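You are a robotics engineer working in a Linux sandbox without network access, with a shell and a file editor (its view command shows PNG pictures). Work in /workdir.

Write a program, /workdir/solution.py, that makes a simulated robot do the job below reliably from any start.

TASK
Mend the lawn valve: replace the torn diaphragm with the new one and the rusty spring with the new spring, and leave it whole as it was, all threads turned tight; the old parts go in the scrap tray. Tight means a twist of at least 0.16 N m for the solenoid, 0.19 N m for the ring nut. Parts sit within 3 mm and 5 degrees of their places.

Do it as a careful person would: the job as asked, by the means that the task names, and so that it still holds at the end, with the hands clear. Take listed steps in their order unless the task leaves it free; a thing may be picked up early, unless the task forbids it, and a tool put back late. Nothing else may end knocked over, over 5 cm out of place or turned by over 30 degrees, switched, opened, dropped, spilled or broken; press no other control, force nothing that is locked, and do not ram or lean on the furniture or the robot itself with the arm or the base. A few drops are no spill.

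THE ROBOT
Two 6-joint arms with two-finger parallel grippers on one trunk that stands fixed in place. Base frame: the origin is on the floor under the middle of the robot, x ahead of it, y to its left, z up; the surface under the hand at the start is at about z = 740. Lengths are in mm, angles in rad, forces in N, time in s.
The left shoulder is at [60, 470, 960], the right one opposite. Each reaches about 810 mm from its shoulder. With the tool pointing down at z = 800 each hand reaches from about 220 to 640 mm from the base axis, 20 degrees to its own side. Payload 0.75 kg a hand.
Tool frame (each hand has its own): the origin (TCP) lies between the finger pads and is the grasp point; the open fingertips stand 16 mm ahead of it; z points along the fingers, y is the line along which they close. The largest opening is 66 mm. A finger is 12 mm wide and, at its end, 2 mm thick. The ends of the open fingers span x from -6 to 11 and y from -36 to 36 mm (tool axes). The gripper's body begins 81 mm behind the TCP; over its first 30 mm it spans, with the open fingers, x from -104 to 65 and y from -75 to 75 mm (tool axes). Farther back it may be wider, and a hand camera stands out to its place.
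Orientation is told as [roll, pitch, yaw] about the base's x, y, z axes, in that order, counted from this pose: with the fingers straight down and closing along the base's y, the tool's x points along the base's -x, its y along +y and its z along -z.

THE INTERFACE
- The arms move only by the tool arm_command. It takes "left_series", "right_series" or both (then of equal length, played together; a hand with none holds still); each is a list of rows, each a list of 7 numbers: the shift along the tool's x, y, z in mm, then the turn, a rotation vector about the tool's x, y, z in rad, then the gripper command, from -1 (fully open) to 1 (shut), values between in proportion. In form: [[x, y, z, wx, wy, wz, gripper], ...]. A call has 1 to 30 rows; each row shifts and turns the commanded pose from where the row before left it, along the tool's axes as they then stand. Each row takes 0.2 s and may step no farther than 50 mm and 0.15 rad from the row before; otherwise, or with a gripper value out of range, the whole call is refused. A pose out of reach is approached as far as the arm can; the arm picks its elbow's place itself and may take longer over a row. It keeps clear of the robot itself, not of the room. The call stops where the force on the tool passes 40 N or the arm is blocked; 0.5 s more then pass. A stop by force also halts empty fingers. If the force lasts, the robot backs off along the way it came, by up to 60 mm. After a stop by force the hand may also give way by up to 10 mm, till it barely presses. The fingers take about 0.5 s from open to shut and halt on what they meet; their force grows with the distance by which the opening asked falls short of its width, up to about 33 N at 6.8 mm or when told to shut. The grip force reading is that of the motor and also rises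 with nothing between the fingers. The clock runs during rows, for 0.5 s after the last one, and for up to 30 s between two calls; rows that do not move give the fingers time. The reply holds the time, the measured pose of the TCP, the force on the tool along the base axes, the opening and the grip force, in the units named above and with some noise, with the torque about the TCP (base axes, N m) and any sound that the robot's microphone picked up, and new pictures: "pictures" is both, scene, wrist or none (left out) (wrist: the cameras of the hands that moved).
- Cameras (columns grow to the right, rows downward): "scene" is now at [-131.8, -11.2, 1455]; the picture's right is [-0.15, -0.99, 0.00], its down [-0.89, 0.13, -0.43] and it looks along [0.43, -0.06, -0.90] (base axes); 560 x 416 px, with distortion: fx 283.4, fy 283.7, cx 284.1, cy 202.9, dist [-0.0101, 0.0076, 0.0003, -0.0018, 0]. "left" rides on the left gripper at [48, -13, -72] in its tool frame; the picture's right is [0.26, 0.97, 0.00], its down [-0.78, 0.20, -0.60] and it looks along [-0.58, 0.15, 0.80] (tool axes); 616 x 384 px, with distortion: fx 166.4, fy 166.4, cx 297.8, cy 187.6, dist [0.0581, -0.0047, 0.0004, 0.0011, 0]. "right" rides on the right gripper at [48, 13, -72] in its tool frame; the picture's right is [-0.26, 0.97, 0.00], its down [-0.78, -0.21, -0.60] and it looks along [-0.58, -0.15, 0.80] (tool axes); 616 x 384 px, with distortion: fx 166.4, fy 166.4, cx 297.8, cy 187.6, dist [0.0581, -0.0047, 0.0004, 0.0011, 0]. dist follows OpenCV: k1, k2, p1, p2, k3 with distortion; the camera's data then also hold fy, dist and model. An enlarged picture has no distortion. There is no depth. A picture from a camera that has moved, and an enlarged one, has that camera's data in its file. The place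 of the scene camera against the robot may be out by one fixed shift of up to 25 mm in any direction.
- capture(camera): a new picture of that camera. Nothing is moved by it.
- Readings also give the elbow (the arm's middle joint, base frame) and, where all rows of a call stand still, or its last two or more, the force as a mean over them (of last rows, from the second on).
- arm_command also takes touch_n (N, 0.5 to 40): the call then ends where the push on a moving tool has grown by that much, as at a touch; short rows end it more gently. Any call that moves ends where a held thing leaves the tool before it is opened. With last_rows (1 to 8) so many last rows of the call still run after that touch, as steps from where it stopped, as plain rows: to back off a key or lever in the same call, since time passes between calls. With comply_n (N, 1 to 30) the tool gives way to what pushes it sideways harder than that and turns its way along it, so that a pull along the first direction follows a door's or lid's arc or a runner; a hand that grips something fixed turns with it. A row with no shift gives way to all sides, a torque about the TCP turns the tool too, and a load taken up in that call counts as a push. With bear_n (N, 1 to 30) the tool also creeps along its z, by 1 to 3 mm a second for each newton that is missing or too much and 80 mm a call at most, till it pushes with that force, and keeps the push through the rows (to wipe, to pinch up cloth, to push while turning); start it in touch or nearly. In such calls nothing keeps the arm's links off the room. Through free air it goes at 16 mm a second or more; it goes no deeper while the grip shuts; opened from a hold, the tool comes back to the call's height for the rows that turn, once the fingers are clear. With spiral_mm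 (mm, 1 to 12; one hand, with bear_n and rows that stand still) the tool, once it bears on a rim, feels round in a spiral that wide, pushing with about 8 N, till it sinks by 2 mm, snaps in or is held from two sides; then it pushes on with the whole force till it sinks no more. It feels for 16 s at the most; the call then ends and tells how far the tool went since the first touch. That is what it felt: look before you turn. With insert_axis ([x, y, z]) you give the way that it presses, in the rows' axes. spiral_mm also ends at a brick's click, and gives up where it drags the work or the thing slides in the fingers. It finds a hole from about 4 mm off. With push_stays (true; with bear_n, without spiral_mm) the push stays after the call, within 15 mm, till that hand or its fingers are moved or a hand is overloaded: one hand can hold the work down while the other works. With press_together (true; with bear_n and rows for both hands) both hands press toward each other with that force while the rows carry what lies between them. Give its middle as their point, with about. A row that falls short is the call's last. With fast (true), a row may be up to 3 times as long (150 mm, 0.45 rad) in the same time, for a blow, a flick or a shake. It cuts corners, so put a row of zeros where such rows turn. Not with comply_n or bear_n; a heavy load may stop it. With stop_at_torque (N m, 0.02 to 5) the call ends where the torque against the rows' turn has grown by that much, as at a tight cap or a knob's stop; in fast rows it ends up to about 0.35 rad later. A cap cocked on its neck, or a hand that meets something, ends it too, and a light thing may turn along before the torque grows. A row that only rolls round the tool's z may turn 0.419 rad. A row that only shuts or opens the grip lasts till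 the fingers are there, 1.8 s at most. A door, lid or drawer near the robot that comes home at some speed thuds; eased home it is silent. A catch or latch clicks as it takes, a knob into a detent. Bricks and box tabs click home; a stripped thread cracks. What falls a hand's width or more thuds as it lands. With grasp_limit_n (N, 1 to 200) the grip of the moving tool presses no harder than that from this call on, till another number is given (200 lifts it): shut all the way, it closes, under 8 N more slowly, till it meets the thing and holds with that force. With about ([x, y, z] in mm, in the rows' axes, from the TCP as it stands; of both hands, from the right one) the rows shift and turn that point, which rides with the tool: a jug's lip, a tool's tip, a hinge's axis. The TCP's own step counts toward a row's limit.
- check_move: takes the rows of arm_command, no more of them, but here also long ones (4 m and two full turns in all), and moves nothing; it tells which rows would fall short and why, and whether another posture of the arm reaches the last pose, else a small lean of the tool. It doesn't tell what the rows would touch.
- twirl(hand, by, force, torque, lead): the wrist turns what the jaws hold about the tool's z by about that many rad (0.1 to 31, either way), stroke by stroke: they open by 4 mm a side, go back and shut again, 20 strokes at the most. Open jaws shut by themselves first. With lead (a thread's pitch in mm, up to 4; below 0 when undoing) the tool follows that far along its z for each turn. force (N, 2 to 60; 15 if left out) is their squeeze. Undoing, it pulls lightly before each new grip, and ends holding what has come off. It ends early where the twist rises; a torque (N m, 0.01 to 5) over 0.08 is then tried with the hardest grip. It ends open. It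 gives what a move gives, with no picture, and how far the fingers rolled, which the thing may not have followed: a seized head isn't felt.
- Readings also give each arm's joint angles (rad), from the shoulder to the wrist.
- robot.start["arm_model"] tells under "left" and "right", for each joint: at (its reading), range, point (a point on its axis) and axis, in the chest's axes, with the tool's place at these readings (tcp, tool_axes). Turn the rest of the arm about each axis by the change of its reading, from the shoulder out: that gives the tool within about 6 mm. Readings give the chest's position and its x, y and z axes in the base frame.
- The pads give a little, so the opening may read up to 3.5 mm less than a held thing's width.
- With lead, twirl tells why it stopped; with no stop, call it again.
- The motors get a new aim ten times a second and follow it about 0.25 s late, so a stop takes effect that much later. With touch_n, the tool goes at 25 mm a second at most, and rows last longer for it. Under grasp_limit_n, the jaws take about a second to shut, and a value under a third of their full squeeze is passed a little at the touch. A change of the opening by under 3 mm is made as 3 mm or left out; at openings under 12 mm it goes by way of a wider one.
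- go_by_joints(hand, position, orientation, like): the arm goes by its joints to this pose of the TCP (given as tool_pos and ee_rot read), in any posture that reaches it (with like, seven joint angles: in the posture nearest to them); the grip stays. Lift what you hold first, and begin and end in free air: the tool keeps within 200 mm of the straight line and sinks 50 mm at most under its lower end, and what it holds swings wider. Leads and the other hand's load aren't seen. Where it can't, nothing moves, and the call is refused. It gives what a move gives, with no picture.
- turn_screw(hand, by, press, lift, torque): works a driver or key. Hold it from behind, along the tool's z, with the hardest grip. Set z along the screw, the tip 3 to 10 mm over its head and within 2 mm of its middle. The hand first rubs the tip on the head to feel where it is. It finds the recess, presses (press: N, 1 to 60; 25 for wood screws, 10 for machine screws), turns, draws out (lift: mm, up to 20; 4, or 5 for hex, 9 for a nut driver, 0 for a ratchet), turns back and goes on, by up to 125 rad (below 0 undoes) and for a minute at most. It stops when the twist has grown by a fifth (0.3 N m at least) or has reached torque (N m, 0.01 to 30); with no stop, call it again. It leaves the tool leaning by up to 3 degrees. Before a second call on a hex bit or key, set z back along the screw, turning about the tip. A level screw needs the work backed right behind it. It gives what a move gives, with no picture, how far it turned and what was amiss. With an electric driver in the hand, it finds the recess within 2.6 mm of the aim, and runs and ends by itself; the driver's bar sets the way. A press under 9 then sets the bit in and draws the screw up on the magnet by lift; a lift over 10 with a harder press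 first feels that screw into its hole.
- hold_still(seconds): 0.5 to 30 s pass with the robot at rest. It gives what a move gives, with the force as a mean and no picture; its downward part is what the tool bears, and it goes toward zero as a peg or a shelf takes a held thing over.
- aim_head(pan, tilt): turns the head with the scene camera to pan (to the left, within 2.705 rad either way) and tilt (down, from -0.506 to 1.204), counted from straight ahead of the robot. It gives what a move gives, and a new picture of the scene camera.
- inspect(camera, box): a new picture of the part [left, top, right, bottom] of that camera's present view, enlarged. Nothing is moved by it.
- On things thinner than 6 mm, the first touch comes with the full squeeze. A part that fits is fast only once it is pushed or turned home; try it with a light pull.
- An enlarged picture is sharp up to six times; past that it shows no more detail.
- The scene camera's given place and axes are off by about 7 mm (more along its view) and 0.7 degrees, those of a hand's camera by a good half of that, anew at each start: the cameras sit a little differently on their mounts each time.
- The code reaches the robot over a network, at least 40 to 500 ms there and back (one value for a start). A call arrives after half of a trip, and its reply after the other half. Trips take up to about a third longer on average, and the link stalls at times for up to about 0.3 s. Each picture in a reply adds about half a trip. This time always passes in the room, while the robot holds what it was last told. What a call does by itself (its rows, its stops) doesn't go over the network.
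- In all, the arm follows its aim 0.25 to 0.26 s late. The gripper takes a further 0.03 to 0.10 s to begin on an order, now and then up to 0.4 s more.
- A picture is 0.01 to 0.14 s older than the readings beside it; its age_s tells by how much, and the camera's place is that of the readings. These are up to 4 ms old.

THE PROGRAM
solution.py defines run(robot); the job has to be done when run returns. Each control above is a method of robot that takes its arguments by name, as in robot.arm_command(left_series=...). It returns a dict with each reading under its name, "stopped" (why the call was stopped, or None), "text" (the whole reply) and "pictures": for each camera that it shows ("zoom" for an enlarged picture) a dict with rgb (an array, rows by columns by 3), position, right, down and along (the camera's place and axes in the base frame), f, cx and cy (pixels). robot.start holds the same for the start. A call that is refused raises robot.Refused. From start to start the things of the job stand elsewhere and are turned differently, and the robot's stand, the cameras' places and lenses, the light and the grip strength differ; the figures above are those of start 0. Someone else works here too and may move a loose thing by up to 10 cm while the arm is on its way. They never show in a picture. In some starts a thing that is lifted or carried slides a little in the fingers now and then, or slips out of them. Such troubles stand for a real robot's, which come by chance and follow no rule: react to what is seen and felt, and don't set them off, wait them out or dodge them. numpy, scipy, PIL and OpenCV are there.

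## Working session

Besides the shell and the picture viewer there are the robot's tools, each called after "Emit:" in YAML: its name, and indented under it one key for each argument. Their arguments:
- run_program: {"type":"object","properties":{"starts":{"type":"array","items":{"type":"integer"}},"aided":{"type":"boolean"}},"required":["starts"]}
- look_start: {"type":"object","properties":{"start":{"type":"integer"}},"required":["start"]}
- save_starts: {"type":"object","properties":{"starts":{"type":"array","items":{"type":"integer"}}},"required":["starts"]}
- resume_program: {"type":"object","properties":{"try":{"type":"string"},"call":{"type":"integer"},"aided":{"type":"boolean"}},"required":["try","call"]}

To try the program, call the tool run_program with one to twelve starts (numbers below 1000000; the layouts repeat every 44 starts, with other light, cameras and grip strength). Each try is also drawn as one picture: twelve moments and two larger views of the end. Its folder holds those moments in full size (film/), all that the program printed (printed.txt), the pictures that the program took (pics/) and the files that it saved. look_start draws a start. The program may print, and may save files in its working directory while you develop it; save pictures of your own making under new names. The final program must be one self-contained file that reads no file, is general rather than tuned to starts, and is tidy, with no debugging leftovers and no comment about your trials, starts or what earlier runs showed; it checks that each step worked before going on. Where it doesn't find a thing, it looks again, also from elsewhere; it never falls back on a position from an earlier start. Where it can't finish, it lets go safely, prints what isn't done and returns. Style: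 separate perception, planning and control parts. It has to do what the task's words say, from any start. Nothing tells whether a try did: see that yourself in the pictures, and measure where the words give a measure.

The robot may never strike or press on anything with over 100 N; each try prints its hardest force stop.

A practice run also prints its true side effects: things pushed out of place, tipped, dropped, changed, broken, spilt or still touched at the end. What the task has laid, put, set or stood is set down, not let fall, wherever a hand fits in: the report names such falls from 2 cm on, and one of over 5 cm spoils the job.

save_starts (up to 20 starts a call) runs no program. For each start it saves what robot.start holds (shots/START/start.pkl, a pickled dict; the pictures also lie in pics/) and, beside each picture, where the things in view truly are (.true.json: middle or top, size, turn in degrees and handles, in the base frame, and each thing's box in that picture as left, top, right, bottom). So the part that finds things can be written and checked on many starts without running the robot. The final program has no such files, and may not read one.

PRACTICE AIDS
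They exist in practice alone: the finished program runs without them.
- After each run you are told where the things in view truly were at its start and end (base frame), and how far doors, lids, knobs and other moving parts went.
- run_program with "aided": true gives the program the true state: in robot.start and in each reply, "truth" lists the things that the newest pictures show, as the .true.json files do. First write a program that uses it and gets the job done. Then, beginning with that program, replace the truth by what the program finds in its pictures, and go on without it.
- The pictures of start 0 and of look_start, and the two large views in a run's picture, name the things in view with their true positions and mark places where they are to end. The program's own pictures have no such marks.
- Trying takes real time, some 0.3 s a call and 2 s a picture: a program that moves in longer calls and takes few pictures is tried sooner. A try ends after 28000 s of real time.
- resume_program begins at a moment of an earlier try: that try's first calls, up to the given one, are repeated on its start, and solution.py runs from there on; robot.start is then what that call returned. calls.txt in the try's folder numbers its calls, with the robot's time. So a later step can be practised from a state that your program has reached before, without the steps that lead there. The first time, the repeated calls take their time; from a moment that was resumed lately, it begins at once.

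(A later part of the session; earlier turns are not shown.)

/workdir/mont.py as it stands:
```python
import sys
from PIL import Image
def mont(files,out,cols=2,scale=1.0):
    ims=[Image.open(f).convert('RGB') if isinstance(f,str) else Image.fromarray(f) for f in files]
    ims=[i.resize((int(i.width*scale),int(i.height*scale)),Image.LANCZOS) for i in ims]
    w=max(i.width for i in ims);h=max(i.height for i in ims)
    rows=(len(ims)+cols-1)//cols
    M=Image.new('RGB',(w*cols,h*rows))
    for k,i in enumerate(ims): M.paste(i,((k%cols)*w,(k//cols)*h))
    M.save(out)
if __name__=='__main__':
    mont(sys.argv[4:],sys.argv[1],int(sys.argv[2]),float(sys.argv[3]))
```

Emit:
run_program:
  starts: [0,29,43,3,5,30,39,9,26,2,4,6]
  aided: true

```text
start 0: the program ran to its end; ended at 810 s after 526 calls; force stops 0; side effects: none; picture: runs/039_start0/film.png
truly, at the start (base frame, mm): lawn valve body middle [305.0, -13.0, 775.0], turned -59.0 degrees; new diaphragm middle [427.0, 162.0, 750.0], turned 12.0 degrees; new spring middle [284.0, 215.0, 760.0], turned -118.0 degrees; valve bonnet middle [305.0, -13.0, 823.0], turned -59.0 degrees; solenoid middle [305.0, -13.0, 856.0], turned -59.0 degrees; ring nut middle [305.0, -13.0, 810.0], turned -59.0 degrees; scrap top [379.0, -317.0, 744.0], turned -100.0 degrees; scrap tray middle [379.0, -317.0, 754.0], turned -100.0 degrees; diffuser middle [210.0, -200.0, 752.0], turned -79.0 degrees; valve spares board middle [304.0, 281.0, 744.0], turned -77.0 degrees; leaflet middle [667.0, -93.0, 873.0], turned -90.0 degrees; diffuser middle [410.0, -520.0, 752.0], turned -4.0 degrees
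truly, at the end (base frame, mm): lawn valve body middle [305.0, -13.0, 775.0], turned -59.0 degrees; new spring middle [305.0, -12.0, 815.0], turned 140.0 degrees; valve bonnet middle [305.0, -13.0, 823.0], turned -59.0 degrees; solenoid middle [305.0, -13.0, 856.0], turned -59.0 degrees; ring nut middle [305.0, -13.0, 810.0], turned 60.0 degrees; torn diaphragm middle [359.0, -287.0, 754.0], turned 16.0 degrees; rusty spring middle [363.0, -348.0, 755.0], turned 3.0 degrees; scrap top [379.0, -316.0, 744.0], turned -100.0 degrees; diffuser middle [410.0, -520.0, 752.0], turned -4.0 degrees; valve spares board middle [304.0, 281.0, 744.0], turned -77.0 degrees; scrap tray middle [379.0, -316.0, 754.0], turned -100.0 degrees; carbon mini cartridge middle [530.0, -560.0, 783.0], turned 10.0 degrees; diffuser middle [210.0, -200.0, 752.0], turned -79.0 degrees
steps done at 810 s, 526 calls

start 29: the program ran to its end; ended at 747 s after 638 calls; force stops 0; side effects: none; picture: runs/039_start29/film.png
truly, at the start (base frame, mm): lawn valve body middle [462.0, 27.0, 775.0], turned -81.0 degrees; new diaphragm middle [460.0, 309.0, 758.0], turned -12.0 degrees; new spring middle [372.0, 393.0, 751.0], turned -10.0 degrees; valve bonnet middle [462.0, 27.0, 823.0], turned -81.0 degrees; solenoid middle [462.0, 27.0, 856.0], turned -81.0 degrees; ring nut middle [462.0, 27.0, 810.0], turned -81.0 degrees; scrap top [499.0, -333.0, 744.0], turned -75.0 degrees; diffuser middle [360.0, -150.0, 752.0], turned -79.0 degrees; scrap tray middle [499.0, -333.0, 754.0], turned -75.0 degrees; diffuser middle [560.0, -470.0, 752.0], turned -4.0 degrees
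truly, at the end (base frame, mm): lawn valve body middle [435.0, 56.0, 775.0], turned -81.0 degrees; new spring middle [435.0, 56.0, 815.0], turned 10.0 degrees; valve bonnet middle [435.0, 56.0, 823.0], turned -82.0 degrees; solenoid middle [435.0, 56.0, 856.0], turned -82.0 degrees; ring nut middle [435.0, 56.0, 810.0], turned 31.0 degrees; torn diaphragm middle [493.0, -365.0, 754.0], turned -157.0 degrees; rusty spring middle [474.0, -306.0, 755.0], turned -179.0 degrees; scrap top [499.0, -333.0, 744.0], turned -75.0 degrees; valve spares board middle [509.0, 371.0, 744.0], turned -87.0 degrees; scrap tray middle [499.0, -333.0, 754.0], turned -75.0 degrees; diffuser middle [560.0, -470.0, 752.0], turned -4.0 degrees; diffuser middle [360.0, -150.0, 752.0], turned -79.0 degrees; carbon mini cartridge middle [680.0, -510.0, 783.0], turned 10.0 degrees
Trying again: neither hand can get at the new spring.
steps done at 747 s, 638 calls

start 43: the program ran to its end; ended at 788 s after 724 calls; force stops 0; side effects: none; picture: runs/039_start43/film.png
truly, at the start (base frame, mm): lawn valve body middle [435.0, -9.0, 775.0], turned -114.0 degrees; new diaphragm middle [463.0, 148.0, 750.0], turned 155.0 degrees; new spring middle [547.0, 402.0, 751.0], turned -123.0 degrees; valve bonnet middle [435.0, -9.0, 823.0], turned -114.0 degrees; solenoid middle [435.0, -9.0, 856.0], turned -114.0 degrees; ring nut middle [435.0, -9.0, 810.0], turned -114.0 degrees; scrap top [378.0, -384.0, 744.0], turned -90.0 degrees; diffuser middle [360.0, -200.0, 752.0], turned -79.0 degrees; scrap tray middle [378.0, -384.0, 754.0], turned -90.0 degrees; valve spares board middle [470.0, 280.0, 744.0], turned -90.0 degrees
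truly, at the end (base frame, mm): lawn valve body middle [408.0, -43.0, 775.0], turned -114.0 degrees; new diaphragm middle [409.0, -43.0, 809.0], turned 42.0 degrees; valve bonnet middle [409.0, -43.0, 823.0], turned -116.0 degrees; solenoid middle [409.0, -43.0, 856.0], turned -116.0 degrees; ring nut middle [408.0, -43.0, 810.0], turned -23.0 degrees; torn diaphragm middle [365.0, -359.0, 754.0], turned -80.0 degrees; rusty spring middle [369.0, -421.0, 755.0], turned -80.0 degrees; scrap top [378.0, -384.0, 744.0], turned -90.0 degrees; scrap tray middle [378.0, -384.0, 754.0], turned -90.0 degrees; diffuser middle [560.0, -520.0, 752.0], turned -4.0 degrees; valve spares board middle [470.0, 280.0, 744.0], turned -90.0 degrees; diffuser middle [360.0, -200.0, 752.0], turned -79.0 degrees; carbon mini cartridge middle [680.0, -560.0, 783.0], turned 10.0 degrees
steps done at 788 s, 724 calls

start 3: the program ran to its end; ended at 517 s after 337 calls; force stops 0; side effects: none; picture: runs/039_start3/film.png
truly, at the start (base frame, mm): lawn valve body middle [316.0, 8.0, 775.0], turned -75.0 degrees; new spring middle [238.0, 366.0, 760.0], turned -33.0 degrees; valve bonnet middle [316.0, 8.0, 823.0], turned -75.0 degrees; solenoid middle [316.0, 8.0, 856.0], turned -75.0 degrees; ring nut middle [316.0, 8.0, 810.0], turned -75.0 degrees; scrap top [275.0, -297.0, 744.0], turned -68.0 degrees; valve spares board middle [265.0, 288.0, 744.0], turned -100.0 degrees; diffuser middle [210.0, -150.0, 752.0], turned -79.0 degrees; scrap tray middle [275.0, -297.0, 754.0], turned -68.0 degrees; leaflet middle [639.0, 4.0, 873.0], turned -93.0 degrees; diffuser middle [410.0, -470.0, 752.0], turned -4.0 degrees; carbon mini cartridge middle [530.0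, -510.0, 783.0], turned 10.0 degrees
truly, at the end (base frame, mm): lawn valve body middle [316.0, 8.0, 775.0], turned -75.0 degrees; new diaphragm middle [196.0, 267.0, 757.0], turned 123.0 degrees; new spring middle [238.0, 366.0, 760.0], turned -33.0 degrees; valve bonnet middle [428.0, 146.0, 759.0], turned -137.0 degrees; solenoid middle [428.0, 146.0, 792.0], turned -137.0 degrees; ring nut middle [427.0, 146.0, 750.0], turned 45.0 degrees; torn diaphragm middle [250.0, -269.0, 754.0], turned -94.0 degrees; rusty spring middle [274.0, -329.0, 755.0], turned -120.0 degrees; scrap top [275.0, -297.0, 744.0], turned -68.0 degrees; valve spares board middle [265.0, 288.0, 744.0], turned -100.0 degrees; diffuser middle [410.0, -470.0, 752.0], turned -4.0 degrees; scrap tray middle [275.0, -297.0, 754.0], turned -68.0 degrees; carbon mini cartridge middle [530.0, -510.0, 783.0], turned 10.0 degrees; diffuser middle [210.0, -150.0, 752.0], turned -79.0 degrees
Trying again: the rusty spring slipped out of the fingers.
Trying again: the right arm was stopped: stopped in row 1 (right hand): the held thing left the tool; the commanded pose is now the measured one.
Trying again: neither hand can get at the new diaphragm.
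Trying again: neither hand can get at the new diaphragm.
Trying again: neither hand can get at the new diaphragm.
Trying again: neither hand can get at the new diaphragm.
FAILED step 6 put in the new diaphragm Trouble('neither hand can get at the new diaphragm')

start 5: the program ran to its end; ended at 1644 s after 1355 calls; force stops 0; side effects: sv solenoid is still touched; picture: runs/039_start5/film.png
truly, at the start (base frame, mm): lawn valve body middle [350.0, 146.0, 775.0], turned -80.0 degrees; new diaphragm middle [304.0, 478.0, 755.0], turned 145.0 degrees; new spring middle [283.0, 398.0, 751.0], turned 26.0 degrees; valve bonnet middle [350.0, 146.0, 823.0], turned -80.0 degrees; solenoid middle [350.0, 146.0, 856.0], turned -80.0 degrees; ring nut middle [350.0, 146.0, 810.0], turned -80.0 degrees; scrap top [318.0, -189.0, 744.0], turned -87.0 degrees; diffuser middle [210.0, 0.0, 752.0], turned -79.0 degrees; scrap tray middle [318.0, -189.0, 754.0], turned -87.0 degrees; valve spares board middle [368.0, 533.0, 744.0], turned -77.0 degrees; leaflet middle [664.0, 152.0, 873.0], turned -93.0 degrees; orange lead middle [722.0, 512.0, 752.0]; diffuser middle [410.0, -320.0, 752.0], turned -4.0 degrees; orange plug middle [704.0, 613.0, 755.0], turned -139.0 degrees
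truly, at the end (base frame, mm): lawn valve body middle [350.0, 146.0, 775.0], turned -80.0 degrees; new diaphragm middle [349.0, 146.0, 810.0], turned -177.0 degrees; new spring middle [349.0, 147.0, 816.0], turned 44.0 degrees; valve bonnet middle [349.0, 146.0, 823.0], turned -13.0 degrees; solenoid middle [349.0, 146.0, 856.0], turned -13.0 degrees; ring nut middle [350.0, 146.0, 810.0], turned 70.0 degrees; torn diaphragm middle [306.0, -158.0, 754.0], turned 99.0 degrees; rusty spring middle [309.0, -221.0, 755.0], turned -171.0 degrees; scrap top [320.0, -186.0, 744.0], turned -87.0 degrees; diffuser middle [210.0, 0.0, 752.0], turned -79.0 degrees; diffuser middle [410.0, -320.0, 752.0], turned -4.0 degrees; leaflet middle [664.0, 152.0, 873.0], turned -93.0 degrees; carbon mini cartridge middle [530.0, -360.0, 783.0], turned 10.0 degrees; scrap tray middle [320.0, -186.0, 754.0], turned -87.0 degrees; valve spares board middle [368.0, 533.0, 744.0], turned -77.0 degrees
Trying again: the solenoid does not get tight.
Trying again: the solenoid does not get tight.
Trying again: the solenoid does not get tight.
Trying again: the solenoid does not get tight.
FAILED step 10 turn the solenoid tight Trouble('the solenoid does not get tight')

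start 30: the program ran to its end; ended at 1303 s after 1118 calls; force stops 0; side effects: none; picture: runs/039_start30/film.png
truly, at the start (base frame, mm): lawn valve body middle [488.0, 124.0, 775.0], turned -32.0 degrees; new diaphragm middle [496.0, 350.0, 756.0], turned 95.0 degrees; new spring middle [357.0, 394.0, 750.0], turned 71.0 degrees; valve bonnet middle [488.0, 124.0, 823.0], turned -32.0 degrees; solenoid middle [488.0, 124.0, 856.0], turned -32.0 degrees; ring nut middle [488.0, 124.0, 810.0], turned -32.0 degrees; scrap top [383.0, -281.0, 744.0], turned -77.0 degrees; diffuser middle [310.0, -100.0, 752.0], turned -79.0 degrees; scrap tray middle [383.0, -281.0, 754.0], turned -77.0 degrees; leaflet middle [752.0, 43.0, 873.0], turned -89.0 degrees; valve spares board middle [454.0, 434.0, 744.0], turned -111.0 degrees
truly, at the end (base frame, mm): lawn valve body middle [488.0, 124.0, 775.0], turned -32.0 degrees; new diaphragm middle [488.0, 125.0, 810.0], turned -2.0 degrees; new spring middle [487.0, 123.0, 822.0], turned -51.0 degrees; valve bonnet middle [314.0, 197.0, 759.0], turned 42.0 degrees; solenoid middle [314.0, 197.0, 792.0], turned 42.0 degrees; ring nut middle [313.0, 198.0, 750.0], turned -138.0 degrees; torn diaphragm middle [367.0, -243.0, 753.0], turned -2.0 degrees; rusty spring middle [382.0, -302.0, 755.0], turned -5.0 degrees; scrap top [382.0, -274.0, 744.0], turned -77.0 degrees; diffuser middle [510.0, -420.0, 752.0], turned -4.0 degrees; carbon mini cartridge middle [630.0, -460.0, 783.0], turned 10.0 degrees; scrap tray middle [382.0, -274.0, 754.0], turned -77.0 degrees; valve spares board middle [454.0, 434.0, 744.0], turned -111.0 degrees; orange t-shirt middle [898.0, -336.0, 786.0], its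 own corners (two of the hem, then the upper outer ends) [[997.0, -379.0, 742.0], [965.0, -360.0, 741.0], [996.0, -297.0, 770.0], [994.0, -310.0, 744.0]], the middle of its top edge [840.0, -315.0, 818.0], 12% lying open; diffuser middle [310.0, -100.0, 752.0], turned -79.0 degrees
FAILED step 7 put in the new spring Trouble('it does not come to an end')

start 39: the program ran to its end; ended at 701 s after 600 calls; force stops 0; side effects: none; picture: runs/039_start39/film.png
truly, at the start (base frame, mm): lawn valve body middle [286.0, 91.0, 775.0], turned -131.0 degrees; new diaphragm middle [432.0, 434.0, 754.0], turned 29.0 degrees; new spring middle [354.0, 347.0, 760.0], turned -9.0 degrees; valve bonnet middle [286.0, 91.0, 823.0], turned -131.0 degrees; solenoid middle [286.0, 91.0, 856.0], turned -131.0 degrees; ring nut middle [286.0, 91.0, 810.0], turned -131.0 degrees; scrap top [328.0, -267.0, 744.0], turned -116.0 degrees; diffuser middle [210.0, -100.0, 752.0], turned -79.0 degrees; scrap tray middle [328.0, -267.0, 754.0], turned -116.0 degrees; leaflet middle [637.0, 42.0, 873.0], turned -110.0 degrees; valve spares board middle [336.0, 425.0, 744.0], turned -118.0 degrees; diffuser middle [410.0, -420.0, 752.0], turned -4.0 degrees
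truly, at the end (base frame, mm): lawn valve body middle [285.0, 91.0, 775.0], turned -131.0 degrees; new spring middle [285.0, 91.0, 815.0], turned -5.0 degrees; valve bonnet middle [286.0, 91.0, 823.0], turned -131.0 degrees; solenoid middle [286.0, 91.0, 856.0], turned -130.0 degrees; ring nut middle [285.0, 91.0, 810.0], turned 5.0 degrees; torn diaphragm middle [333.0, -239.0, 753.0], turned -164.0 degrees; rusty spring middle [312.0, -293.0, 755.0], turned 175.0 degrees; scrap top [328.0, -267.0, 744.0], turned -116.0 degrees; diffuser middle [410.0, -420.0, 752.0], turned -4.0 degrees; valve spares board middle [335.0, 425.0, 744.0], turned -118.0 degrees; carbon mini cartridge middle [530.0, -460.0, 783.0], turned 10.0 degrees; scrap tray middle [328.0, -267.0, 754.0], turned -116.0 degrees; diffuser middle [210.0, -100.0, 752.0], turned -79.0 degrees
steps done at 701 s, 600 calls

start 9: the program ran to its end; ended at 869 s after 603 calls; force stops 0; side effects: none; picture: runs/039_start9/film.png
truly, at the start (base frame, mm): lawn valve body middle [313.0, 13.0, 775.0], turned -81.0 degrees; new diaphragm middle [443.0, 291.0, 757.0], turned 175.0 degrees; new spring middle [486.0, 177.0, 751.0], turned 122.0 degrees; valve bonnet middle [313.0, 13.0, 823.0], turned -81.0 degrees; solenoid middle [313.0, 13.0, 856.0], turned -81.0 degrees; ring nut middle [313.0, 13.0, 810.0], turned -81.0 degrees; scrap top [356.0, -357.0, 744.0], turned -96.0 degrees; diffuser middle [260.0, -200.0, 752.0], turned -79.0 degrees; valve spares board middle [377.0, 294.0, 744.0], turned -93.0 degrees; scrap tray middle [356.0, -357.0, 754.0], turned -96.0 degrees; leaflet middle [711.0, -73.0, 873.0], turned -83.0 degrees; diffuser middle [460.0, -520.0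, 752.0], turned -4.0 degrees
truly, at the end (base frame, mm): lawn valve body middle [313.0, 13.0, 775.0], turned -81.0 degrees; valve bonnet middle [313.0, 12.0, 823.0], turned -81.0 degrees; solenoid middle [313.0, 12.0, 856.0], turned -81.0 degrees; ring nut middle [313.0, 13.0, 810.0], turned 41.0 degrees; torn diaphragm middle [334.0, -319.0, 754.0], turned -89.0 degrees; rusty spring middle [338.0, -385.0, 755.0], turned -64.0 degrees; scrap top [356.0, -356.0, 744.0], turned -96.0 degrees; scrap tray middle [356.0, -356.0, 754.0], turned -96.0 degrees; diffuser middle [460.0, -520.0, 752.0], turned -4.0 degrees; valve spares board middle [377.0, 294.0, 744.0], turned -93.0 degrees; carbon mini cartridge middle [580.0, -560.0, 783.0], turned 10.0 degrees; diffuser middle [260.0, -200.0, 752.0], turned -79.0 degrees
steps done at 869 s, 603 calls

start 26: the program ran to its end; ended at 504 s after 440 calls; force stops 3, the hardest at 40 N; side effects: sv diaphragm is still touched; picture: runs/039_start26/film.png
truly, at the start (base frame, mm): lawn valve body middle [357.0, -49.0, 775.0], turned -153.0 degrees; new diaphragm middle [317.0, 274.0, 758.0], turned -38.0 degrees; new spring middle [392.0, 217.0, 760.0], turned -34.0 degrees; valve bonnet middle [357.0, -49.0, 823.0], turned -153.0 degrees; solenoid middle [357.0, -49.0, 856.0], turned -153.0 degrees; ring nut middle [357.0, -49.0, 810.0], turned -153.0 degrees; scrap top [346.0, -392.0, 744.0], turned -90.0 degrees; valve spares board middle [355.0, 252.0, 744.0], turned -90.0 degrees; diffuser middle [260.0, -200.0, 752.0], turned -79.0 degrees; scrap tray middle [346.0, -392.0, 754.0], turned -90.0 degrees; leaflet middle [690.0, -109.0, 873.0], turned -88.0 degrees; diffuser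 middle [460.0, -520.0, 752.0], turned -4.0 degrees
truly, at the end (base frame, mm): lawn valve body middle [357.0, -49.0, 775.0], turned -153.0 degrees; new diaphragm middle [355.0, -48.0, 817.0], turned -53.0 degrees; new spring middle [392.0, 217.0, 760.0], turned -34.0 degrees; valve bonnet middle [424.0, -188.0, 759.0], turned 139.0 degrees; solenoid middle [424.0, -188.0, 792.0], turned 139.0 degrees; ring nut middle [424.0, -189.0, 750.0], turned -41.0 degrees; torn diaphragm middle [329.0, -359.0, 754.0], turned 109.0 degrees; rusty spring middle [336.0, -428.0, 755.0], turned 109.0 degrees; scrap top [347.0, -392.0, 744.0], turned -90.0 degrees; diffuser middle [260.0, -200.0, 752.0], turned -79.0 degrees; valve spares board middle [355.0, 252.0, 744.0], turned -90.0 degrees; leaflet middle [690.0, -109.0, 873.0], turned -88.0 degrees; scrap tray middle [347.0, -392.0, 754.0], turned -90.0 degrees
Trying again: the right hand did not get within [ 0.  -1.2 -5.3] mm of its place.
Trying again: the right arm was stopped: stopped in row 1 (right hand): the force on the tool passed its limit at 40 N (the readings are from after the stop); the commanded pose is now the measured one.
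Trying again: the right arm was stopped: stopped in row 1 (right hand): the force on the tool passed its limit at 40 N (the readings are from after the stop); the commanded pose is now the measured one.
Trying again: the right arm was stopped: stopped in row 1 (right hand): the force on the tool passed its limit at 40 N (the readings are from after the stop); the commanded pose is now the measured one.
FAILED step 6 put in the new diaphragm Trouble('there is no place in reach for the new diaphragm')

start 2: the program ran to its end; ended at 843 s after 614 calls; force stops 0; side effects: none; picture: runs/039_start2/film.png
truly, at the start (base frame, mm): lawn valve body middle [473.0, 95.0, 775.0], turned -94.0 degrees; new diaphragm middle [308.0, 468.0, 750.0], turned -89.0 degrees; new spring middle [420.0, 295.0, 760.0], turned -155.0 degrees; valve bonnet middle [473.0, 95.0, 823.0], turned -94.0 degrees; solenoid middle [473.0, 95.0, 856.0], turned -94.0 degrees; ring nut middle [473.0, 95.0, 810.0], turned -94.0 degrees; scrap top [375.0, -191.0, 744.0], turned -123.0 degrees; diffuser middle [310.0, -50.0, 752.0], turned -79.0 degrees; scrap tray middle [375.0, -191.0, 754.0], turned -123.0 degrees; diffuser middle [510.0, -370.0, 752.0], turned -4.0 degrees; valve spares board middle [382.0, 376.0, 744.0], turned -102.0 degrees
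truly, at the end (base frame, mm): lawn valve body middle [473.0, 96.0, 775.0], turned -95.0 degrees; new diaphragm middle [473.0, 96.0, 809.0], turned -86.0 degrees; new spring middle [474.0, 95.0, 815.0], turned -142.0 degrees; valve bonnet middle [473.0, 96.0, 823.0], turned -97.0 degrees; solenoid middle [473.0, 96.0, 856.0], turned -97.0 degrees; ring nut middle [473.0, 96.0, 810.0], turned -30.0 degrees; torn diaphragm middle [387.0, -165.0, 753.0], turned 180.0 degrees; rusty spring middle [349.0, -214.0, 755.0], turned -169.0 degrees; scrap top [375.0, -191.0, 744.0], turned -123.0 degrees; valve spares board middle [382.0, 376.0, 744.0], turned -102.0 degrees; diffuser middle [510.0, -370.0, 752.0], turned -4.0 degrees; scrap tray middle [375.0, -191.0, 754.0], turned -123.0 degrees; carbon mini cartridge middle [630.0, -410.0, 783.0], turned 10.0 degrees
steps done at 843 s, 614 calls

start 4: the program ran to its end; ended at 703 s after 520 calls; force stops 0; side effects: none; picture: runs/039_start4/film.png
truly, at the start (base frame, mm): lawn valve body middle [462.0, 132.0, 775.0], turned -73.0 degrees; new diaphragm middle [434.0, 478.0, 758.0], turned 131.0 degrees; new spring middle [365.0, 413.0, 760.0], turned 127.0 degrees; valve bonnet middle [462.0, 132.0, 823.0], turned -73.0 degrees; solenoid middle [462.0, 132.0, 856.0], turned -73.0 degrees; ring nut middle [462.0, 132.0, 810.0], turned -73.0 degrees; scrap top [517.0, -158.0, 744.0], turned -127.0 degrees; diffuser middle [360.0, -50.0, 752.0], turned -79.0 degrees; scrap tray middle [517.0, -158.0, 754.0], turned -127.0 degrees; valve spares board middle [421.0, 405.0, 744.0], turned -59.0 degrees
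truly, at the end (base frame, mm): lawn valve body middle [461.0, 133.0, 775.0], turned -73.0 degrees; new spring middle [462.0, 133.0, 815.0], turned 159.0 degrees; valve bonnet middle [462.0, 133.0, 823.0], turned -73.0 degrees; solenoid middle [462.0, 133.0, 856.0], turned -73.0 degrees; ring nut middle [461.0, 133.0, 810.0], turned 56.0 degrees; torn diaphragm middle [523.0, -126.0, 754.0], turned -50.0 degrees; rusty spring middle [496.0, -180.0, 755.0], turned 172.0 degrees; scrap top [519.0, -157.0, 744.0], turned -127.0 degrees; valve spares board middle [422.0, 405.0, 744.0], turned -59.0 degrees; diffuser middle [560.0, -370.0, 752.0], turned -4.0 degrees
steps done at 702 s, 520 calls

start 6: the program ran to its end; ended at 857 s after 577 calls; force stops 0; side effects: none; picture: runs/039_start6/film.png
truly, at the start (base frame, mm): lawn valve body middle [432.0, 106.0, 775.0], turned -40.0 degrees; new diaphragm middle [478.0, 333.0, 750.0], turned 54.0 degrees; new spring middle [486.0, 416.0, 751.0], turned 35.0 degrees; valve bonnet middle [432.0, 106.0, 823.0], turned -40.0 degrees; solenoid middle [432.0, 106.0, 856.0], turned -40.0 degrees; ring nut middle [432.0, 106.0, 810.0], turned -40.0 degrees; scrap top [345.0, -267.0, 744.0], turned -116.0 degrees; diffuser middle [260.0, -100.0, 752.0], turned -79.0 degrees; scrap tray middle [345.0, -267.0, 754.0], turned -116.0 degrees; leaflet middle [719.0, 42.0, 873.0], turned -98.0 degrees; valve spares board middle [321.0, 415.0, 744.0], turned -74.0 degrees; diffuser middle [460.0, -420.0, 752.0], turned -4.0 degrees
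truly, at the end (base frame, mm): lawn valve body middle [432.0, 106.0, 775.0], turned -40.0 degrees; new diaphragm middle [433.0, 106.0, 809.0], turned -62.0 degrees; valve bonnet middle [432.0, 106.0, 823.0], turned -40.0 degrees; solenoid middle [432.0, 106.0, 856.0], turned -39.0 degrees; ring nut middle [432.0, 106.0, 810.0], turned 84.0 degrees; torn diaphragm middle [353.0, -235.0, 754.0], turned 15.0 degrees; rusty spring middle [321.0, -282.0, 755.0], turned -2.0 degrees; scrap top [347.0, -266.0, 744.0], turned -116.0 degrees; valve spares board middle [321.0, 415.0, 744.0], turned -74.0 degrees; diffuser middle [460.0, -420.0, 752.0], turned -4.0 degrees; scrap tray middle [347.0, -266.0, 754.0], turned -116.0 degrees; carbon mini cartridge middle [580.0, -460.0, 783.0], turned 10.0 degrees; diffuser middle [260.0, -100.0, 752.0], turned -79.0 degrees
steps done at 857 s, 577 calls
```

```bash
cd /workdir
grep -n "step 10" -B16 -A22 runs/039_start5/log.txt | cut -c1-210; grep -h MOVED runs/039_start*/log.txt | cut -c1-150 | head -20
```

```text
176-[ 482  512]  seated bonnet miss [ 0.2 -0.4 -0.3] share 1.00 228 T[350, 146, 823] y-81.0 t0 T[350, 146, 775] y-80.0 t0
177-[ 482  512] === stash 9 at call 482
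178-[ 482  512] #### step 9 screw the ring nut tight
179-[ 484  517] plate [347.5 148.5 743.8] d [-0.3  0.4] yaw 96.0 share 1.00 95 T[350, 146, 775] y-80.0 t0
180-[ 486  518] plate [349.3 148.2 743.8] d [ 1.9 -0.3] yaw 95.9 share 1.00 66 T[350, 146, 775] y-80.0 t0
181-[ 492  525] gripped left [349.5 147.9 831.6] tilt [0.2 0.1] w 57.6 33.0 F [ 1.4 -1.4 -0.9] M [-0.07, 0.0, -0.12] lag [ -5  -1  -5 -12   4  -1] q6 2.75
182-[ 498  535] plate [348.9 147.9 743.8] d [-0.5 -0.3] yaw 96.5 share 1.00 64 T[350, 146, 775] y-80.0 t0
183-[ 507  545] gripped left [349.6 147.6 829.6] tilt [-0.1  0.1] w 57.6 33.2 F [ 2.2 -2.1  0.7] M [0.17, -0.01, 0.0] lag [ -8  -1 -10 -15   7  -5] q6 2.75
184-[ 513  555] plate [349.2 148.  743.8] d [0.3 0.1] yaw 96.4 share 1.00 66 T[350, 146, 775] y-80.0 t0
185-[ 521  564] gripped left [349.4 148.7 826.7] tilt [0.1 0.3] w 57.6 33.2 F [0.2 1.1 0.8] M [-0.03, -0.16, 0.04] lag [ -8  -4  -1 -17   0  -6] q6 2.75
186-[ 527  574] plate [349.  147.7 743.8] d [-0.2 -0.3] yaw 96.2 share 1.00 64 T[350, 146, 775] y-80.0 t0
187-[ 537  584] gripped left [348.7 149.4 824.6] tilt [0.4 0.2] w 57.4 33.1 F [ 0.2 -0.6 -1.1] M [0.3, -0.06, 0.0] lag [ -8  -1  -7 -17   2  -9] q6 2.76
188-[ 548  597] STOPPED arm_command stopped in row 16 (left hand): the torque grew by the amount asked; the commanded pose is now the measured one
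189-[ 550  599] screw_home True 11 calls Mz 0.61 w 57.4 q6 -0.25 undone before 1.21
190-[ 552  602] nut down, undone 0.28
191-[ 552  602] === stash 10 at call 552
192:[ 552  602] #### step 10 turn the solenoid tight
193-[ 554  605] plate [347.6 148.1 743.8] d [-1.4  0.4] yaw 96.0 share 1.00 95 T[350, 146, 775] y-80.0 t0
194-[ 556  606] plate [348.  148.3 743.8] d [0.4 0.2] yaw 95.9 share 0.96 92 T[350, 146, 775] y-80.0 t0
195-[ 561  611] gripped left [347.  148.5 864.2] tilt [-0.1  0.6] w 26.6 33.3 F [ 1.5 -1.9  0.1] M [0.12, 0.1, -0.11] lag [  1   0  -2   0   0 -16] q6 1.00
196-[ 596  655] screw_home False 35 calls Mz 0.13 w 26.6 q6 -2.81 undone before 0.28
197-[ 600  661] plate [347.7 147.6 743.8] d [-0.3 -0.7] yaw 96.1 share 1.00 86 T[350, 146, 775] y-80.0 t0
198-[ 607  669] gripped left [348.2 148.1 863.2] tilt [-0.   0.1] w 26.6 32.7 F [-0.2  0.9  0. ] M [-0.11, -0.02, 0.03] lag [ -1  -4  -1  -2  -1 -20] q6 2.75
199-[ 651  729] screw_home False 44 calls Mz -0.02 w 26.6 q6 -2.81 undone before 0.28
200-[ 655  734] plate [347.8 147.8 743.8] d [0.2 0.2] yaw 96.2 share 1.00 85 T[350, 146, 775] y-80.0 t0
201-[ 666  745] gripped left [348.6 147.8 864.8] tilt [-0.4 -0.1] w 26.6 33.1 F [0.5 0.7 0.4] M [-0.08, -0.03, 0.02] lag [  0   0  -5  -4   6 -32] q6 2.78
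202-[ 710  805] screw_home False 44 calls Mz 0.14 w 26.6 q6 -2.81 undone before 0.28
203-[ 716  817] plate [347.2 147.8 743.8] d [-0.7  0. ] yaw 96.0 share 0.98 94 T[350, 146, 775] y-80.0 t0
204-[ 718  818] plate [348.1 147.9 743.8] d [0.9 0.1] yaw 95.9 share 0.95 86 T[350, 146, 775] y-80.0 t0
205-[ 725  825] gripped left [347.3 147.8 862.8] tilt [0.2 0.3] w 26.7 33.1 F [-0.4  1.  -0.2] M [-0.14, -0.11, 0.07] lag [  2 -19 -12   1   2  -6] q6 1.00
206-[ 760  866] screw_home False 35 calls Mz 0.19 w 26.7 q6 -2.81 undone before 0.28
207-[ 764  872] plate [348.3 147.3 743.8] d [ 0.2 -0.6] yaw 96.2 share 1.00 88 T[350, 146, 775] y-80.0 t0
208-[ 774  882] gripped left [349.  146.5 864.6] tilt [-0.3 -0.4] w 26.6 33.2 F [ 2.5 -2.6 -0.5] M [0.02, 0.12, -0.05] lag [  1 -14 -14  -1   8  -9] q6 2.76
209-[ 818  941] screw_home False 44 calls Mz 0.13 w 26.6 q6 -2.81 undone before 0.28
210-[ 822  946] plate [347.9 147.8 743.8] d [-0.4  0.5] yaw 96.1 share 1.00 89 T[350, 146, 775] y-80.0 t0
211-[ 834  960] gripped left [348.3 147.2 864.4] tilt [-0.4  0.1] w 26.6 32.9 F [-1.5  1.7 -0.6] M [-0.1, 0.05, 0.13] lag [  0 -17 -13   0   6 -16] q6 2.75
212-[ 878 1025] screw_home False 44 calls Mz 0.14 w 26.6 q6 -2.81 undone before 0.28
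213-[ 884 1037] plate [346.8 147.5 743.8] d [-1.1 -0.3] yaw 96.0 share 1.00 94 T[350, 146, 775] y-80.0 t0
214-[ 886 1038] plate [348.  148.  743.8] d [1.1 0.5] yaw 95.8 share 0.93 86 T[350, 146, 775] y-80.0 t0
[ 108  190]  MOVED orange plug [704.0, 413.0, 755.0] [740.0, 413.0, 755.0] last seen at 108
[ 109  191]  MOVED orange plug [740.0, 413.0, 755.0] [704.0, 413.0, 755.0] last seen at 108
[ 109  191]  MOVED orange plug [704.0, 413.0, 755.0] [740.0, 413.0, 755.0] last seen at 109
[ 110  191]  MOVED orange plug [740.0, 413.0, 755.0] [704.0, 413.0, 755.0] last seen at 109
[ 110  191]  MOVED orange plug [704.0, 413.0, 755.0] [740.0, 413.0, 755.0] last seen at 110
[ 111  193]  MOVED orange plug [740.0, 413.0, 755.0] [704.0, 413.0, 755.0] last seen at 110
[ 111  193]  MOVED orange plug [704.0, 413.0, 755.0] [740.0, 413.0, 755.0] last seen at 111
[ 112  194]  MOVED orange plug [740.0, 413.0, 755.0] [704.0, 413.0, 755.0] last seen at 111
[ 112  194]  MOVED orange plug [704.0, 413.0, 755.0] [740.0, 413.0, 755.0] last seen at 112
[ 113  196]  MOVED orange plug [740.0, 413.0, 755.0] [704.0, 413.0, 755.0] last seen at 112
[ 113  196]  MOVED orange plug [704.0, 413.0, 755.0] [740.0, 413.0, 755.0] last seen at 113
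[ 114  197]  MOVED orange plug [740.0, 413.0, 755.0] [704.0, 413.0, 755.0] last seen at 113
[ 114  197]  MOVED orange plug [704.0, 413.0, 755.0] [740.0, 413.0, 755.0] last seen at 114
[ 115  198]  MOVED orange plug [740.0, 413.0, 755.0] [704.0, 413.0, 755.0] last seen at 114
[ 115  198]  MOVED orange plug [704.0, 413.0, 755.0] [740.0, 413.0, 755.0] last seen at 115
[ 116  199]  MOVED orange plug [740.0, 413.0, 755.0] [704.0, 413.0, 755.0] last seen at 115
[ 116  199]  MOVED orange plug [704.0, 413.0, 755.0] [740.0, 413.0, 755.0] last seen at 116
[ 117  200]  MOVED orange plug [740.0, 413.0, 755.0] [704.0, 413.0, 755.0] last seen at 116
[ 117  200]  MOVED orange plug [704.0, 413.0, 755.0] [740.0, 413.0, 755.0] last seen at 117
[ 118  202]  MOVED orange plug [740.0, 413.0, 755.0] [704.0, 413.0, 755.0] last seen at 117
```

```bash
cd /workdir && sed -n '/step 6/,$p' runs/039_start26/log.txt | cut -c1-230 | head -50
```

```text
[ 205  263] #### step 6 put in the new diaphragm
[ 205  263] > pick new diaphragm right
[ 207  266]  grasp left (array([318.9, 276.5, 770.4]), 'tilt', array([ 0.4, -0.3]), 'roll 0.0') cost 0.01 2 checks
[ 213  274]  fit_part new diaphragm 2 [315.8 275.7 761.9] d [-1.5 -2.1  5.5] tilt [-0.5 -0.2] share 0.68 254 T[317, 274, 758] y-38.0 t0
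[ 213  274] > pick new diaphragm right
[ 214  274]  grasp left (array([317.2, 274.4, 775.9]), 'tilt', array([-0.5, -0.2]), 'roll -0.1') cost 0.02 1 checks
[ 219  282]  fit_part new diaphragm 2 [315.4 275.4 762.3] d [-0.4 -0.2  0.4] tilt [-0.4 -0. ] share 0.67 260 T[317, 274, 758] y-38.0 t0
[ 224  290]  gripped left [316.7 273.2 775.1] tilt [-0.9  0.1] w 11.5 11.0 F [0.4 0.4 0.2] M [0.04, -0.05, 0.04] lag [ 2 -7  5 22  1 16] q6 -0.13
[ 227  293]  fit_held new diaphragm pinch [ 2.8 -0.  10.3] d [ 0.2 -0.   0.5] lean -0.8 was -0.3 share 0.97 87 w 11.5 T[316, 276, 916] y-37.0 t0
[ 227  293] places new diaphragm [[280, 52]]
[ 227  293] > set_down left  
[ 231  297]  fit_held new diaphragm pinch [ 2.8  0.  10.5] d [-0.   0.   0.2] lean -0.6 was -0.8 share 1.00 87 w 11.5 T[284, 44, 785] y-84.0 t1
[ 240  306]  lowered short 8.7 in 8 calls, off [ 0.3 -0.2]
[ 240  306]   left [280.2  49.3 764.9] tilt [-1.  -0.1] w 11.5 11.5 F [ 0.1 -0.5  5.9] M [-0.06, -0.07, 0.01] lag [-5  6  9 -6  3 -3] q6 -0.50
[ 242  309] > pick new diaphragm right
[ 245  315]  grasp right (array([280.3,  53.8, 765.7]), 'tilt', array([0., 0.]), 'roll 0.4') cost 0.05 3 checks
[ 251  325]  fit_part new diaphragm 2 [278.4  52.2 750.8] d [-1.9  0.4 -0.9] tilt [ 0.1 -0.4] share 0.79 261 T[278, 50, 750] y-84.0 t0
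[ 266  340]  settle took 13
[ 267  343]  gripped right [277.7  54.5 765.3] tilt [-0.  -0.2] w 11.5 13.3 F [1.7 3.4 0.6] M [-0.05, -0.05, -0.02] lag [  1 -24  35   6 -17  -1] q6 0.39
[ 270  346]  fit_held new diaphragm pinch [ 1.8  0.1 11.8] d [-0.5  0.1  0.3] lean 0.6 was 0.1 share 0.93 86 w 11.3 T[278, 47, 920] y-84.0 t2
[ 270  346] > insert new diaphragm
[ 272  348]  plate [356.9 -48.3 742.2] d [ 0.5 -1.1] yaw 22.4 share 1.00 82 T[357, -49, 775] y-153.0 t0
[ 273  348]  fit_held new diaphragm pinch [ 1.9  0.1 11.3] d [ 0.1 -0.  -0.5] lean 0.2 was 0.6 share 0.88 86 w 11.3 T[356, -48, 918] y-62.0 t0
[ 275  351]  fit_held new diaphragm pinch [4.8 1.2 6.9] d [ 2.9  1.1 -4.4] lean -0.6 was 0.2 share 0.57 95 w 11.3 T[356, -48, 840] y-62.0 t1
[ 276  351]  plate [356.2 -47.5 742.2] d [-0.6  0.9] yaw 22.5 share 1.00 63 T[357, -49, 775] y-153.0 t0
[ 285  361]  lowered short 9.3 in 6 calls, off [ 1.2 -0.4]
[ 285  361]   right [356.5 -43.1 829.9] tilt [ 0.7 -0.7] w 11.5 13.4 F [-2.7 -2.5  3.3] M [-0.04, 0.09, -0.05] lag [ -1  -3  19  -2 -14  -2] q6 1.00
[ 287  362]  fit_held new diaphragm pinch [7.4 2.6 2.7] d [ 2.6  1.4 -4.2] lean -2.3 was -0.6 share 0.58 95 w 11.5 T[357, -47, 830] y-57.0 t13
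[ 288  362]  plate [356.2 -47.3 742.2] d [-0.1  0.1] yaw 22.5 share 1.00 60 T[357, -49, 775] y-153.0 t0
[ 296  370]  lowered short 14.2 in 4 calls, off [ 0.3 -1. ]
[ 296  370]   right [356.  -40.6 830.9] tilt [ 2.3 -0.3] w 11.5 13.3 F [-1.4  0.5  4.3] M [0.19, -0.07, 0.01] lag [-6 -1 21  1 -1  6] q6 1.01
[ 298  372]  fit_held new diaphragm pinch [7.9 2.5 0.9] d [ 0.5 -0.2 -1.8] lean -4.0 was -2.3 share 0.67 97 w 11.5 T[355, -45, 824] y-56.0 t15
[ 299  372]  plate [355.4 -47.6 742.2] d [-0.7 -0.3] yaw 22.5 share 1.00 59 T[357, -49, 775] y-153.0 t0
[ 311  384]  lowered short 15.2 in 5 calls, off [-1.2 -4.6]
[ 311  384]   right [355.  -43.8 830.2] tilt [3.1 0.6] w 11.5 13.4 F [ 0.4 -0.6 -3.9] M [0.1, -0.04, 0.04] lag [ -6   8  28  -5 -30  -6] q6 1.04
[ 313  386]  fit_held new diaphragm pinch [ 7.4  2.6 -0.5] d [-0.5  0.1 -1.4] lean -4.7 was -4.0 share 0.27 96 w 11.5 T[357, -37, 842] y-52.0 t15
[ 314  386]  plate [354.4 -47.4 742.2] d [-1.1  0.2] yaw 22.6 share 1.00 61 T[357, -49, 775] y-153.0 t0
[ 332  404]  TROUBLE in settle the right hand did not get within [ 0.  -1.2 -5.3] mm of its place
[ 334  406] > insert new diaphragm
[ 336  407]  plate [355.4 -48.9 742.2] d [ 1.  -1.5] yaw 22.5 share 0.99 73 T[357, -49, 775] y-153.0 t0
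[ 337  407]  fit_held new diaphragm pinch [6.2 2.  1.1] d [-1.7 -0.4  0.2] lean -2.2 was -4.0 share 0.29 94 w 11.5 T[353, -42, 911] y-52.0 t13
[ 339  410]  fit_held new diaphragm pinch [ 8.5  2.6 -1.7] d [ 0.6  0.1 -2.6] lean -8.7 was -4.0 share 0.46 90 w 11.5 T[354, -42, 831] y-52.0 t14
[ 340  410]  plate [355.  -47.6 742.2] d [-0.4  1.4] yaw 22.6 share 1.00 60 T[357, -49, 775] y-153.0 t0
[ 345  415]  lowered short 15.0 in 4 calls, off [0.6 0.3]
[ 345  415]   right [354.8 -39.2 830.2] tilt [4.3 0.1] w 11.5 13.0 F [-6.2 -6.5  4.4] M [0.06, -0.12, -0.04] lag [-5 -6 -6  4 -5  3] q6 1.03
[ 347  416]  fit_held new diaphragm pinch [10.2  2.4 -2.6] d [ 2.3 -0.1 -3.5] lean -7.3 was -4.0 share 0.47 93 w 11.5 T[354, -43, 826] y-52.0 t14
[ 348  416]  plate [355.4 -47.4 742.2] d [0.4 0.2] yaw 22.5 share 1.00 58 T[357, -49, 775] y-153.0 t0
[ 354  423]  lowered short 14.4 in 4 calls, off [ 0.6 -0.1]
[ 354  423]   right [355.2 -39.4 829.6] tilt [4.3 0.4] w 11.5 13.2 F [-0.3 -1.2  5.3] M [0.05, -0.15, 0.09] lag [-4 -4 -8  1  2  0] q6 1.03
[ 356  424]  fit_held new diaphragm pinch [ 8.7  2.8 -2.8] d [ 0.9  0.3 -3.7] lean -7.0 was -4.0 share 0.68 93 w 11.5 T[356, -44, 825] y-51.0 t14
```

```bash
cd /workdir && r=runs/039_start26; python3 mont.py /tmp/m.png 3 0.72 $r/z_0273_held_new_diaphragm0.jpg $r/z_0275_held_new_diaphragm0.jpg $r/z_0287_held_new_diaphragm0.jpg $r/z_0298_held_new_diaphragm0.jpg $r/z_0313_held_new_diaphragm0.jpg $r/z_0337_held_new_diaphragm0.jpg; sed -n '/step 6/,$p' runs/039_start26/log.txt | cut -c1-200 | sed -n 51,80p; grep -h MOVED runs/039_start*/log.txt | grep -v "orange\|leaflet" | cut -c1-150 | head -20; grep -h "fit_held new" runs/039_start*/log.txt | awk '{for(i=1;i<=NF;i++) if($i=="share") print $(i+1)}' | sort | uniq -c | tr '\n' ';'
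```

```text
[ 357  424]  plate [355.4 -47.4 742.2] d [ 0.1 -0. ] yaw 22.5 share 1.00 56 T[357, -49, 775] y-153.0 t0
[ 366  434]  STOPPED arm_command stopped in row 1 (right hand): the force on the tool passed its limit at 40 N (the readings are from after the stop); the commanded pose is now the measured one
[ 366  434]  TROUBLE in settle the right arm was stopped: stopped in row 1 (right hand): the force on the tool passed its limit at 40 N (the readings are from after the stop); the commanded pose is no
[ 368  437] > insert new diaphragm
[ 370  438]  plate [354.4 -49.  742.2] d [-1.1 -1.5] yaw 22.5 share 0.99 67 T[357, -49, 775] y-153.0 t0
[ 371  438]  fit_held new diaphragm pinch [ 5.8  2.7 -1.7] d [-2.9 -0.1  1.1] lean -8.1 was -7.0 share 0.36 86 w 11.8 T[354, -39, 912] y-54.0 t9
[ 373  440]  fit_held new diaphragm pinch [ 8.9  2.9 -5.2] d [ 0.2  0.1 -2.4] lean -9.2 was -7.0 share 0.34 89 w 11.8 T[353, -39, 830] y-54.0 t10
[ 374  440]  plate [354.1 -47.9 742.2] d [-0.2  1.1] yaw 22.6 share 0.95 56 T[357, -49, 775] y-153.0 t0
[ 392  459]  STOPPED arm_command stopped in row 1 (right hand): the force on the tool passed its limit at 40 N (the readings are from after the stop); the commanded pose is now the measured one
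[ 392  459]  TROUBLE in settle the right arm was stopped: stopped in row 1 (right hand): the force on the tool passed its limit at 40 N (the readings are from after the stop); the commanded pose is no
[ 394  462] > insert new diaphragm
[ 396  463]  plate [354.9 -49.3 742.2] d [ 0.8 -1.4] yaw 22.5 share 0.97 67 T[357, -49, 775] y-153.0 t0
[ 397  463]  fit_held new diaphragm pinch [ 6.   3.  -2.6] d [-2.7  0.2  0.2] lean -8.6 was -7.0 share 0.25 85 w 11.8 T[348, -40, 908] y-49.0 t10
[ 399  465]  fit_held new diaphragm pinch [ 7.2  3.7 -4.5] d [-1.5  0.9 -1.7] lean -8.6 was -7.0 share 0.31 85 w 11.8 T[356, -37, 833] y-49.0 t12
[ 400  465]  plate [354.  -47.4 742.2] d [-0.9  1.9] yaw 22.5 share 0.95 56 T[357, -49, 775] y-153.0 t0
[ 412  478]  STOPPED arm_command stopped in row 1 (right hand): the force on the tool passed its limit at 40 N (the readings are from after the stop); the commanded pose is now the measured one
[ 412  478]  TROUBLE in settle the right arm was stopped: stopped in row 1 (right hand): the force on the tool passed its limit at 40 N (the readings are from after the stop); the commanded pose is no
[ 414  481] > insert new diaphragm
[ 416  482]  plate [354.4 -49.1 742.2] d [ 0.4 -1.7] yaw 22.5 share 0.97 67 T[357, -49, 775] y-153.0 t0
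[ 417  482]  fit_held new diaphragm pinch [ 7.1  2.7 -3.4] d [-1.6 -0.  -0.6] lean -8.2 was -7.0 share 0.22 86 w 11.5 T[351, -40, 912] y-48.0 t11
[ 419  484]  fit_held new diaphragm pinch [ 9.4  3.2 -6.5] d [ 0.7  0.4 -3.7] lean -10.7 was -7.0 share 0.43 89 w 11.5 T[354, -36, 827] y-48.0 t12
[ 420  484]  plate [354.  -47.7 742.2] d [-0.4  1.5] yaw 22.6 share 0.96 54 T[357, -49, 775] y-153.0 t0
[ 433  498]  settle took 13
[ 437  502]  lowered short 17.9 in 4 calls, off [ 3.6 -0.7]
[ 437  502]   right [356.5 -39.1 830. ] tilt [ 7.6 -0.2] w 13.2 12.1 F [-3.6 -2.8 21.5] M [0.13, 0.15, 0.0] lag [-12  24  16 -16  -8   2] q6 1.07
[ 439  504]  fit_held new diaphragm pinch [ 3.2  0.9 -3.4] d [-5.6 -1.9 -0.6] lean -18.7 was -7.0 share 0.75 87 w 11.8 T[355, -48, 817] y-53.0 t9
[ 440  504]  plate [355.3 -47.4 742.2] d [1.3 0.3] yaw 22.5 share 1.00 52 T[357, -49, 775] y-153.0 t0
[ 440  504] places new diaphragm [[320, -248], [280, 52], [548, -188], [520, -264]]
[ 440  504] > set_down right  
[ 440  504]  TROUBLE in set_down there is no place in reach for the new diaphragm
[  65   79] MOVED valve bonnet [453.0, 36.0, 823.0] [449.0, 41.0, 823.0] last seen at 64
[ 190  298]  MOVED rusty spring [420.0, 36.0, 752.0] [417.0, 30.0, 751.0] last seen at 189
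[  66   74] MOVED lawn valve body [424.0, -23.0, 775.0] [420.0, -28.0, 775.0] last seen at 65
[  68   76] MOVED valve bonnet [418.0, -30.0, 823.0] [414.0, -35.0, 823.0] last seen at 67
[ 282  324]  MOVED new diaphragm [327.0, 29.0, 750.0] [334.0, 113.0, 750.0] last seen at 281
[ 593  633]  MOVED lawn valve body [413.0, -36.0, 775.0] [408.0, -43.0, 775.0] last seen at 592
[ 593  633]  MOVED new diaphragm [414.0, -35.0, 810.0] [409.0, -43.0, 809.0] last seen at 592
[ 593  633]  MOVED new spring [414.0, -34.0, 816.0] [408.0, -43.0, 815.0] last seen at 592
[ 242  276]  MOVED torn diaphragm [324.0, -25.0, 750.0] [254.0, -73.0, 750.0] last seen at 241
      1 0.22;      1 0.25;      1 0.27;      1 0.29;      1 0.31;      1 0.34;      1 0.36;      1 0.43;      1 0.46;      2 0.47;      2 0.55;      2 0.57;      5 0.58;      1 0.61;      1 0.62;      1 0.63;      1 0.64;      1 0.65;      4 0.67;      4 0.68;      2 0.69;      1 0.70;      2 0.71;      1 0.72;      4 0.73;      2 0.74;      5 0.75;      3 0.76;      1 0.78;      1 0.79;      3 0.80;      1 0.81;      3 0.82;      2 0.83;      2 0.84;      2 0.85;      1 0.86;      1 0.87;      2 0.88;      2 0.89;      5 0.91;      2 0.92;      2 0.93;      3 0.95;      2 0.96;      1 0.97;      5 0.98;      4 0.99;      1 1.00;
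```

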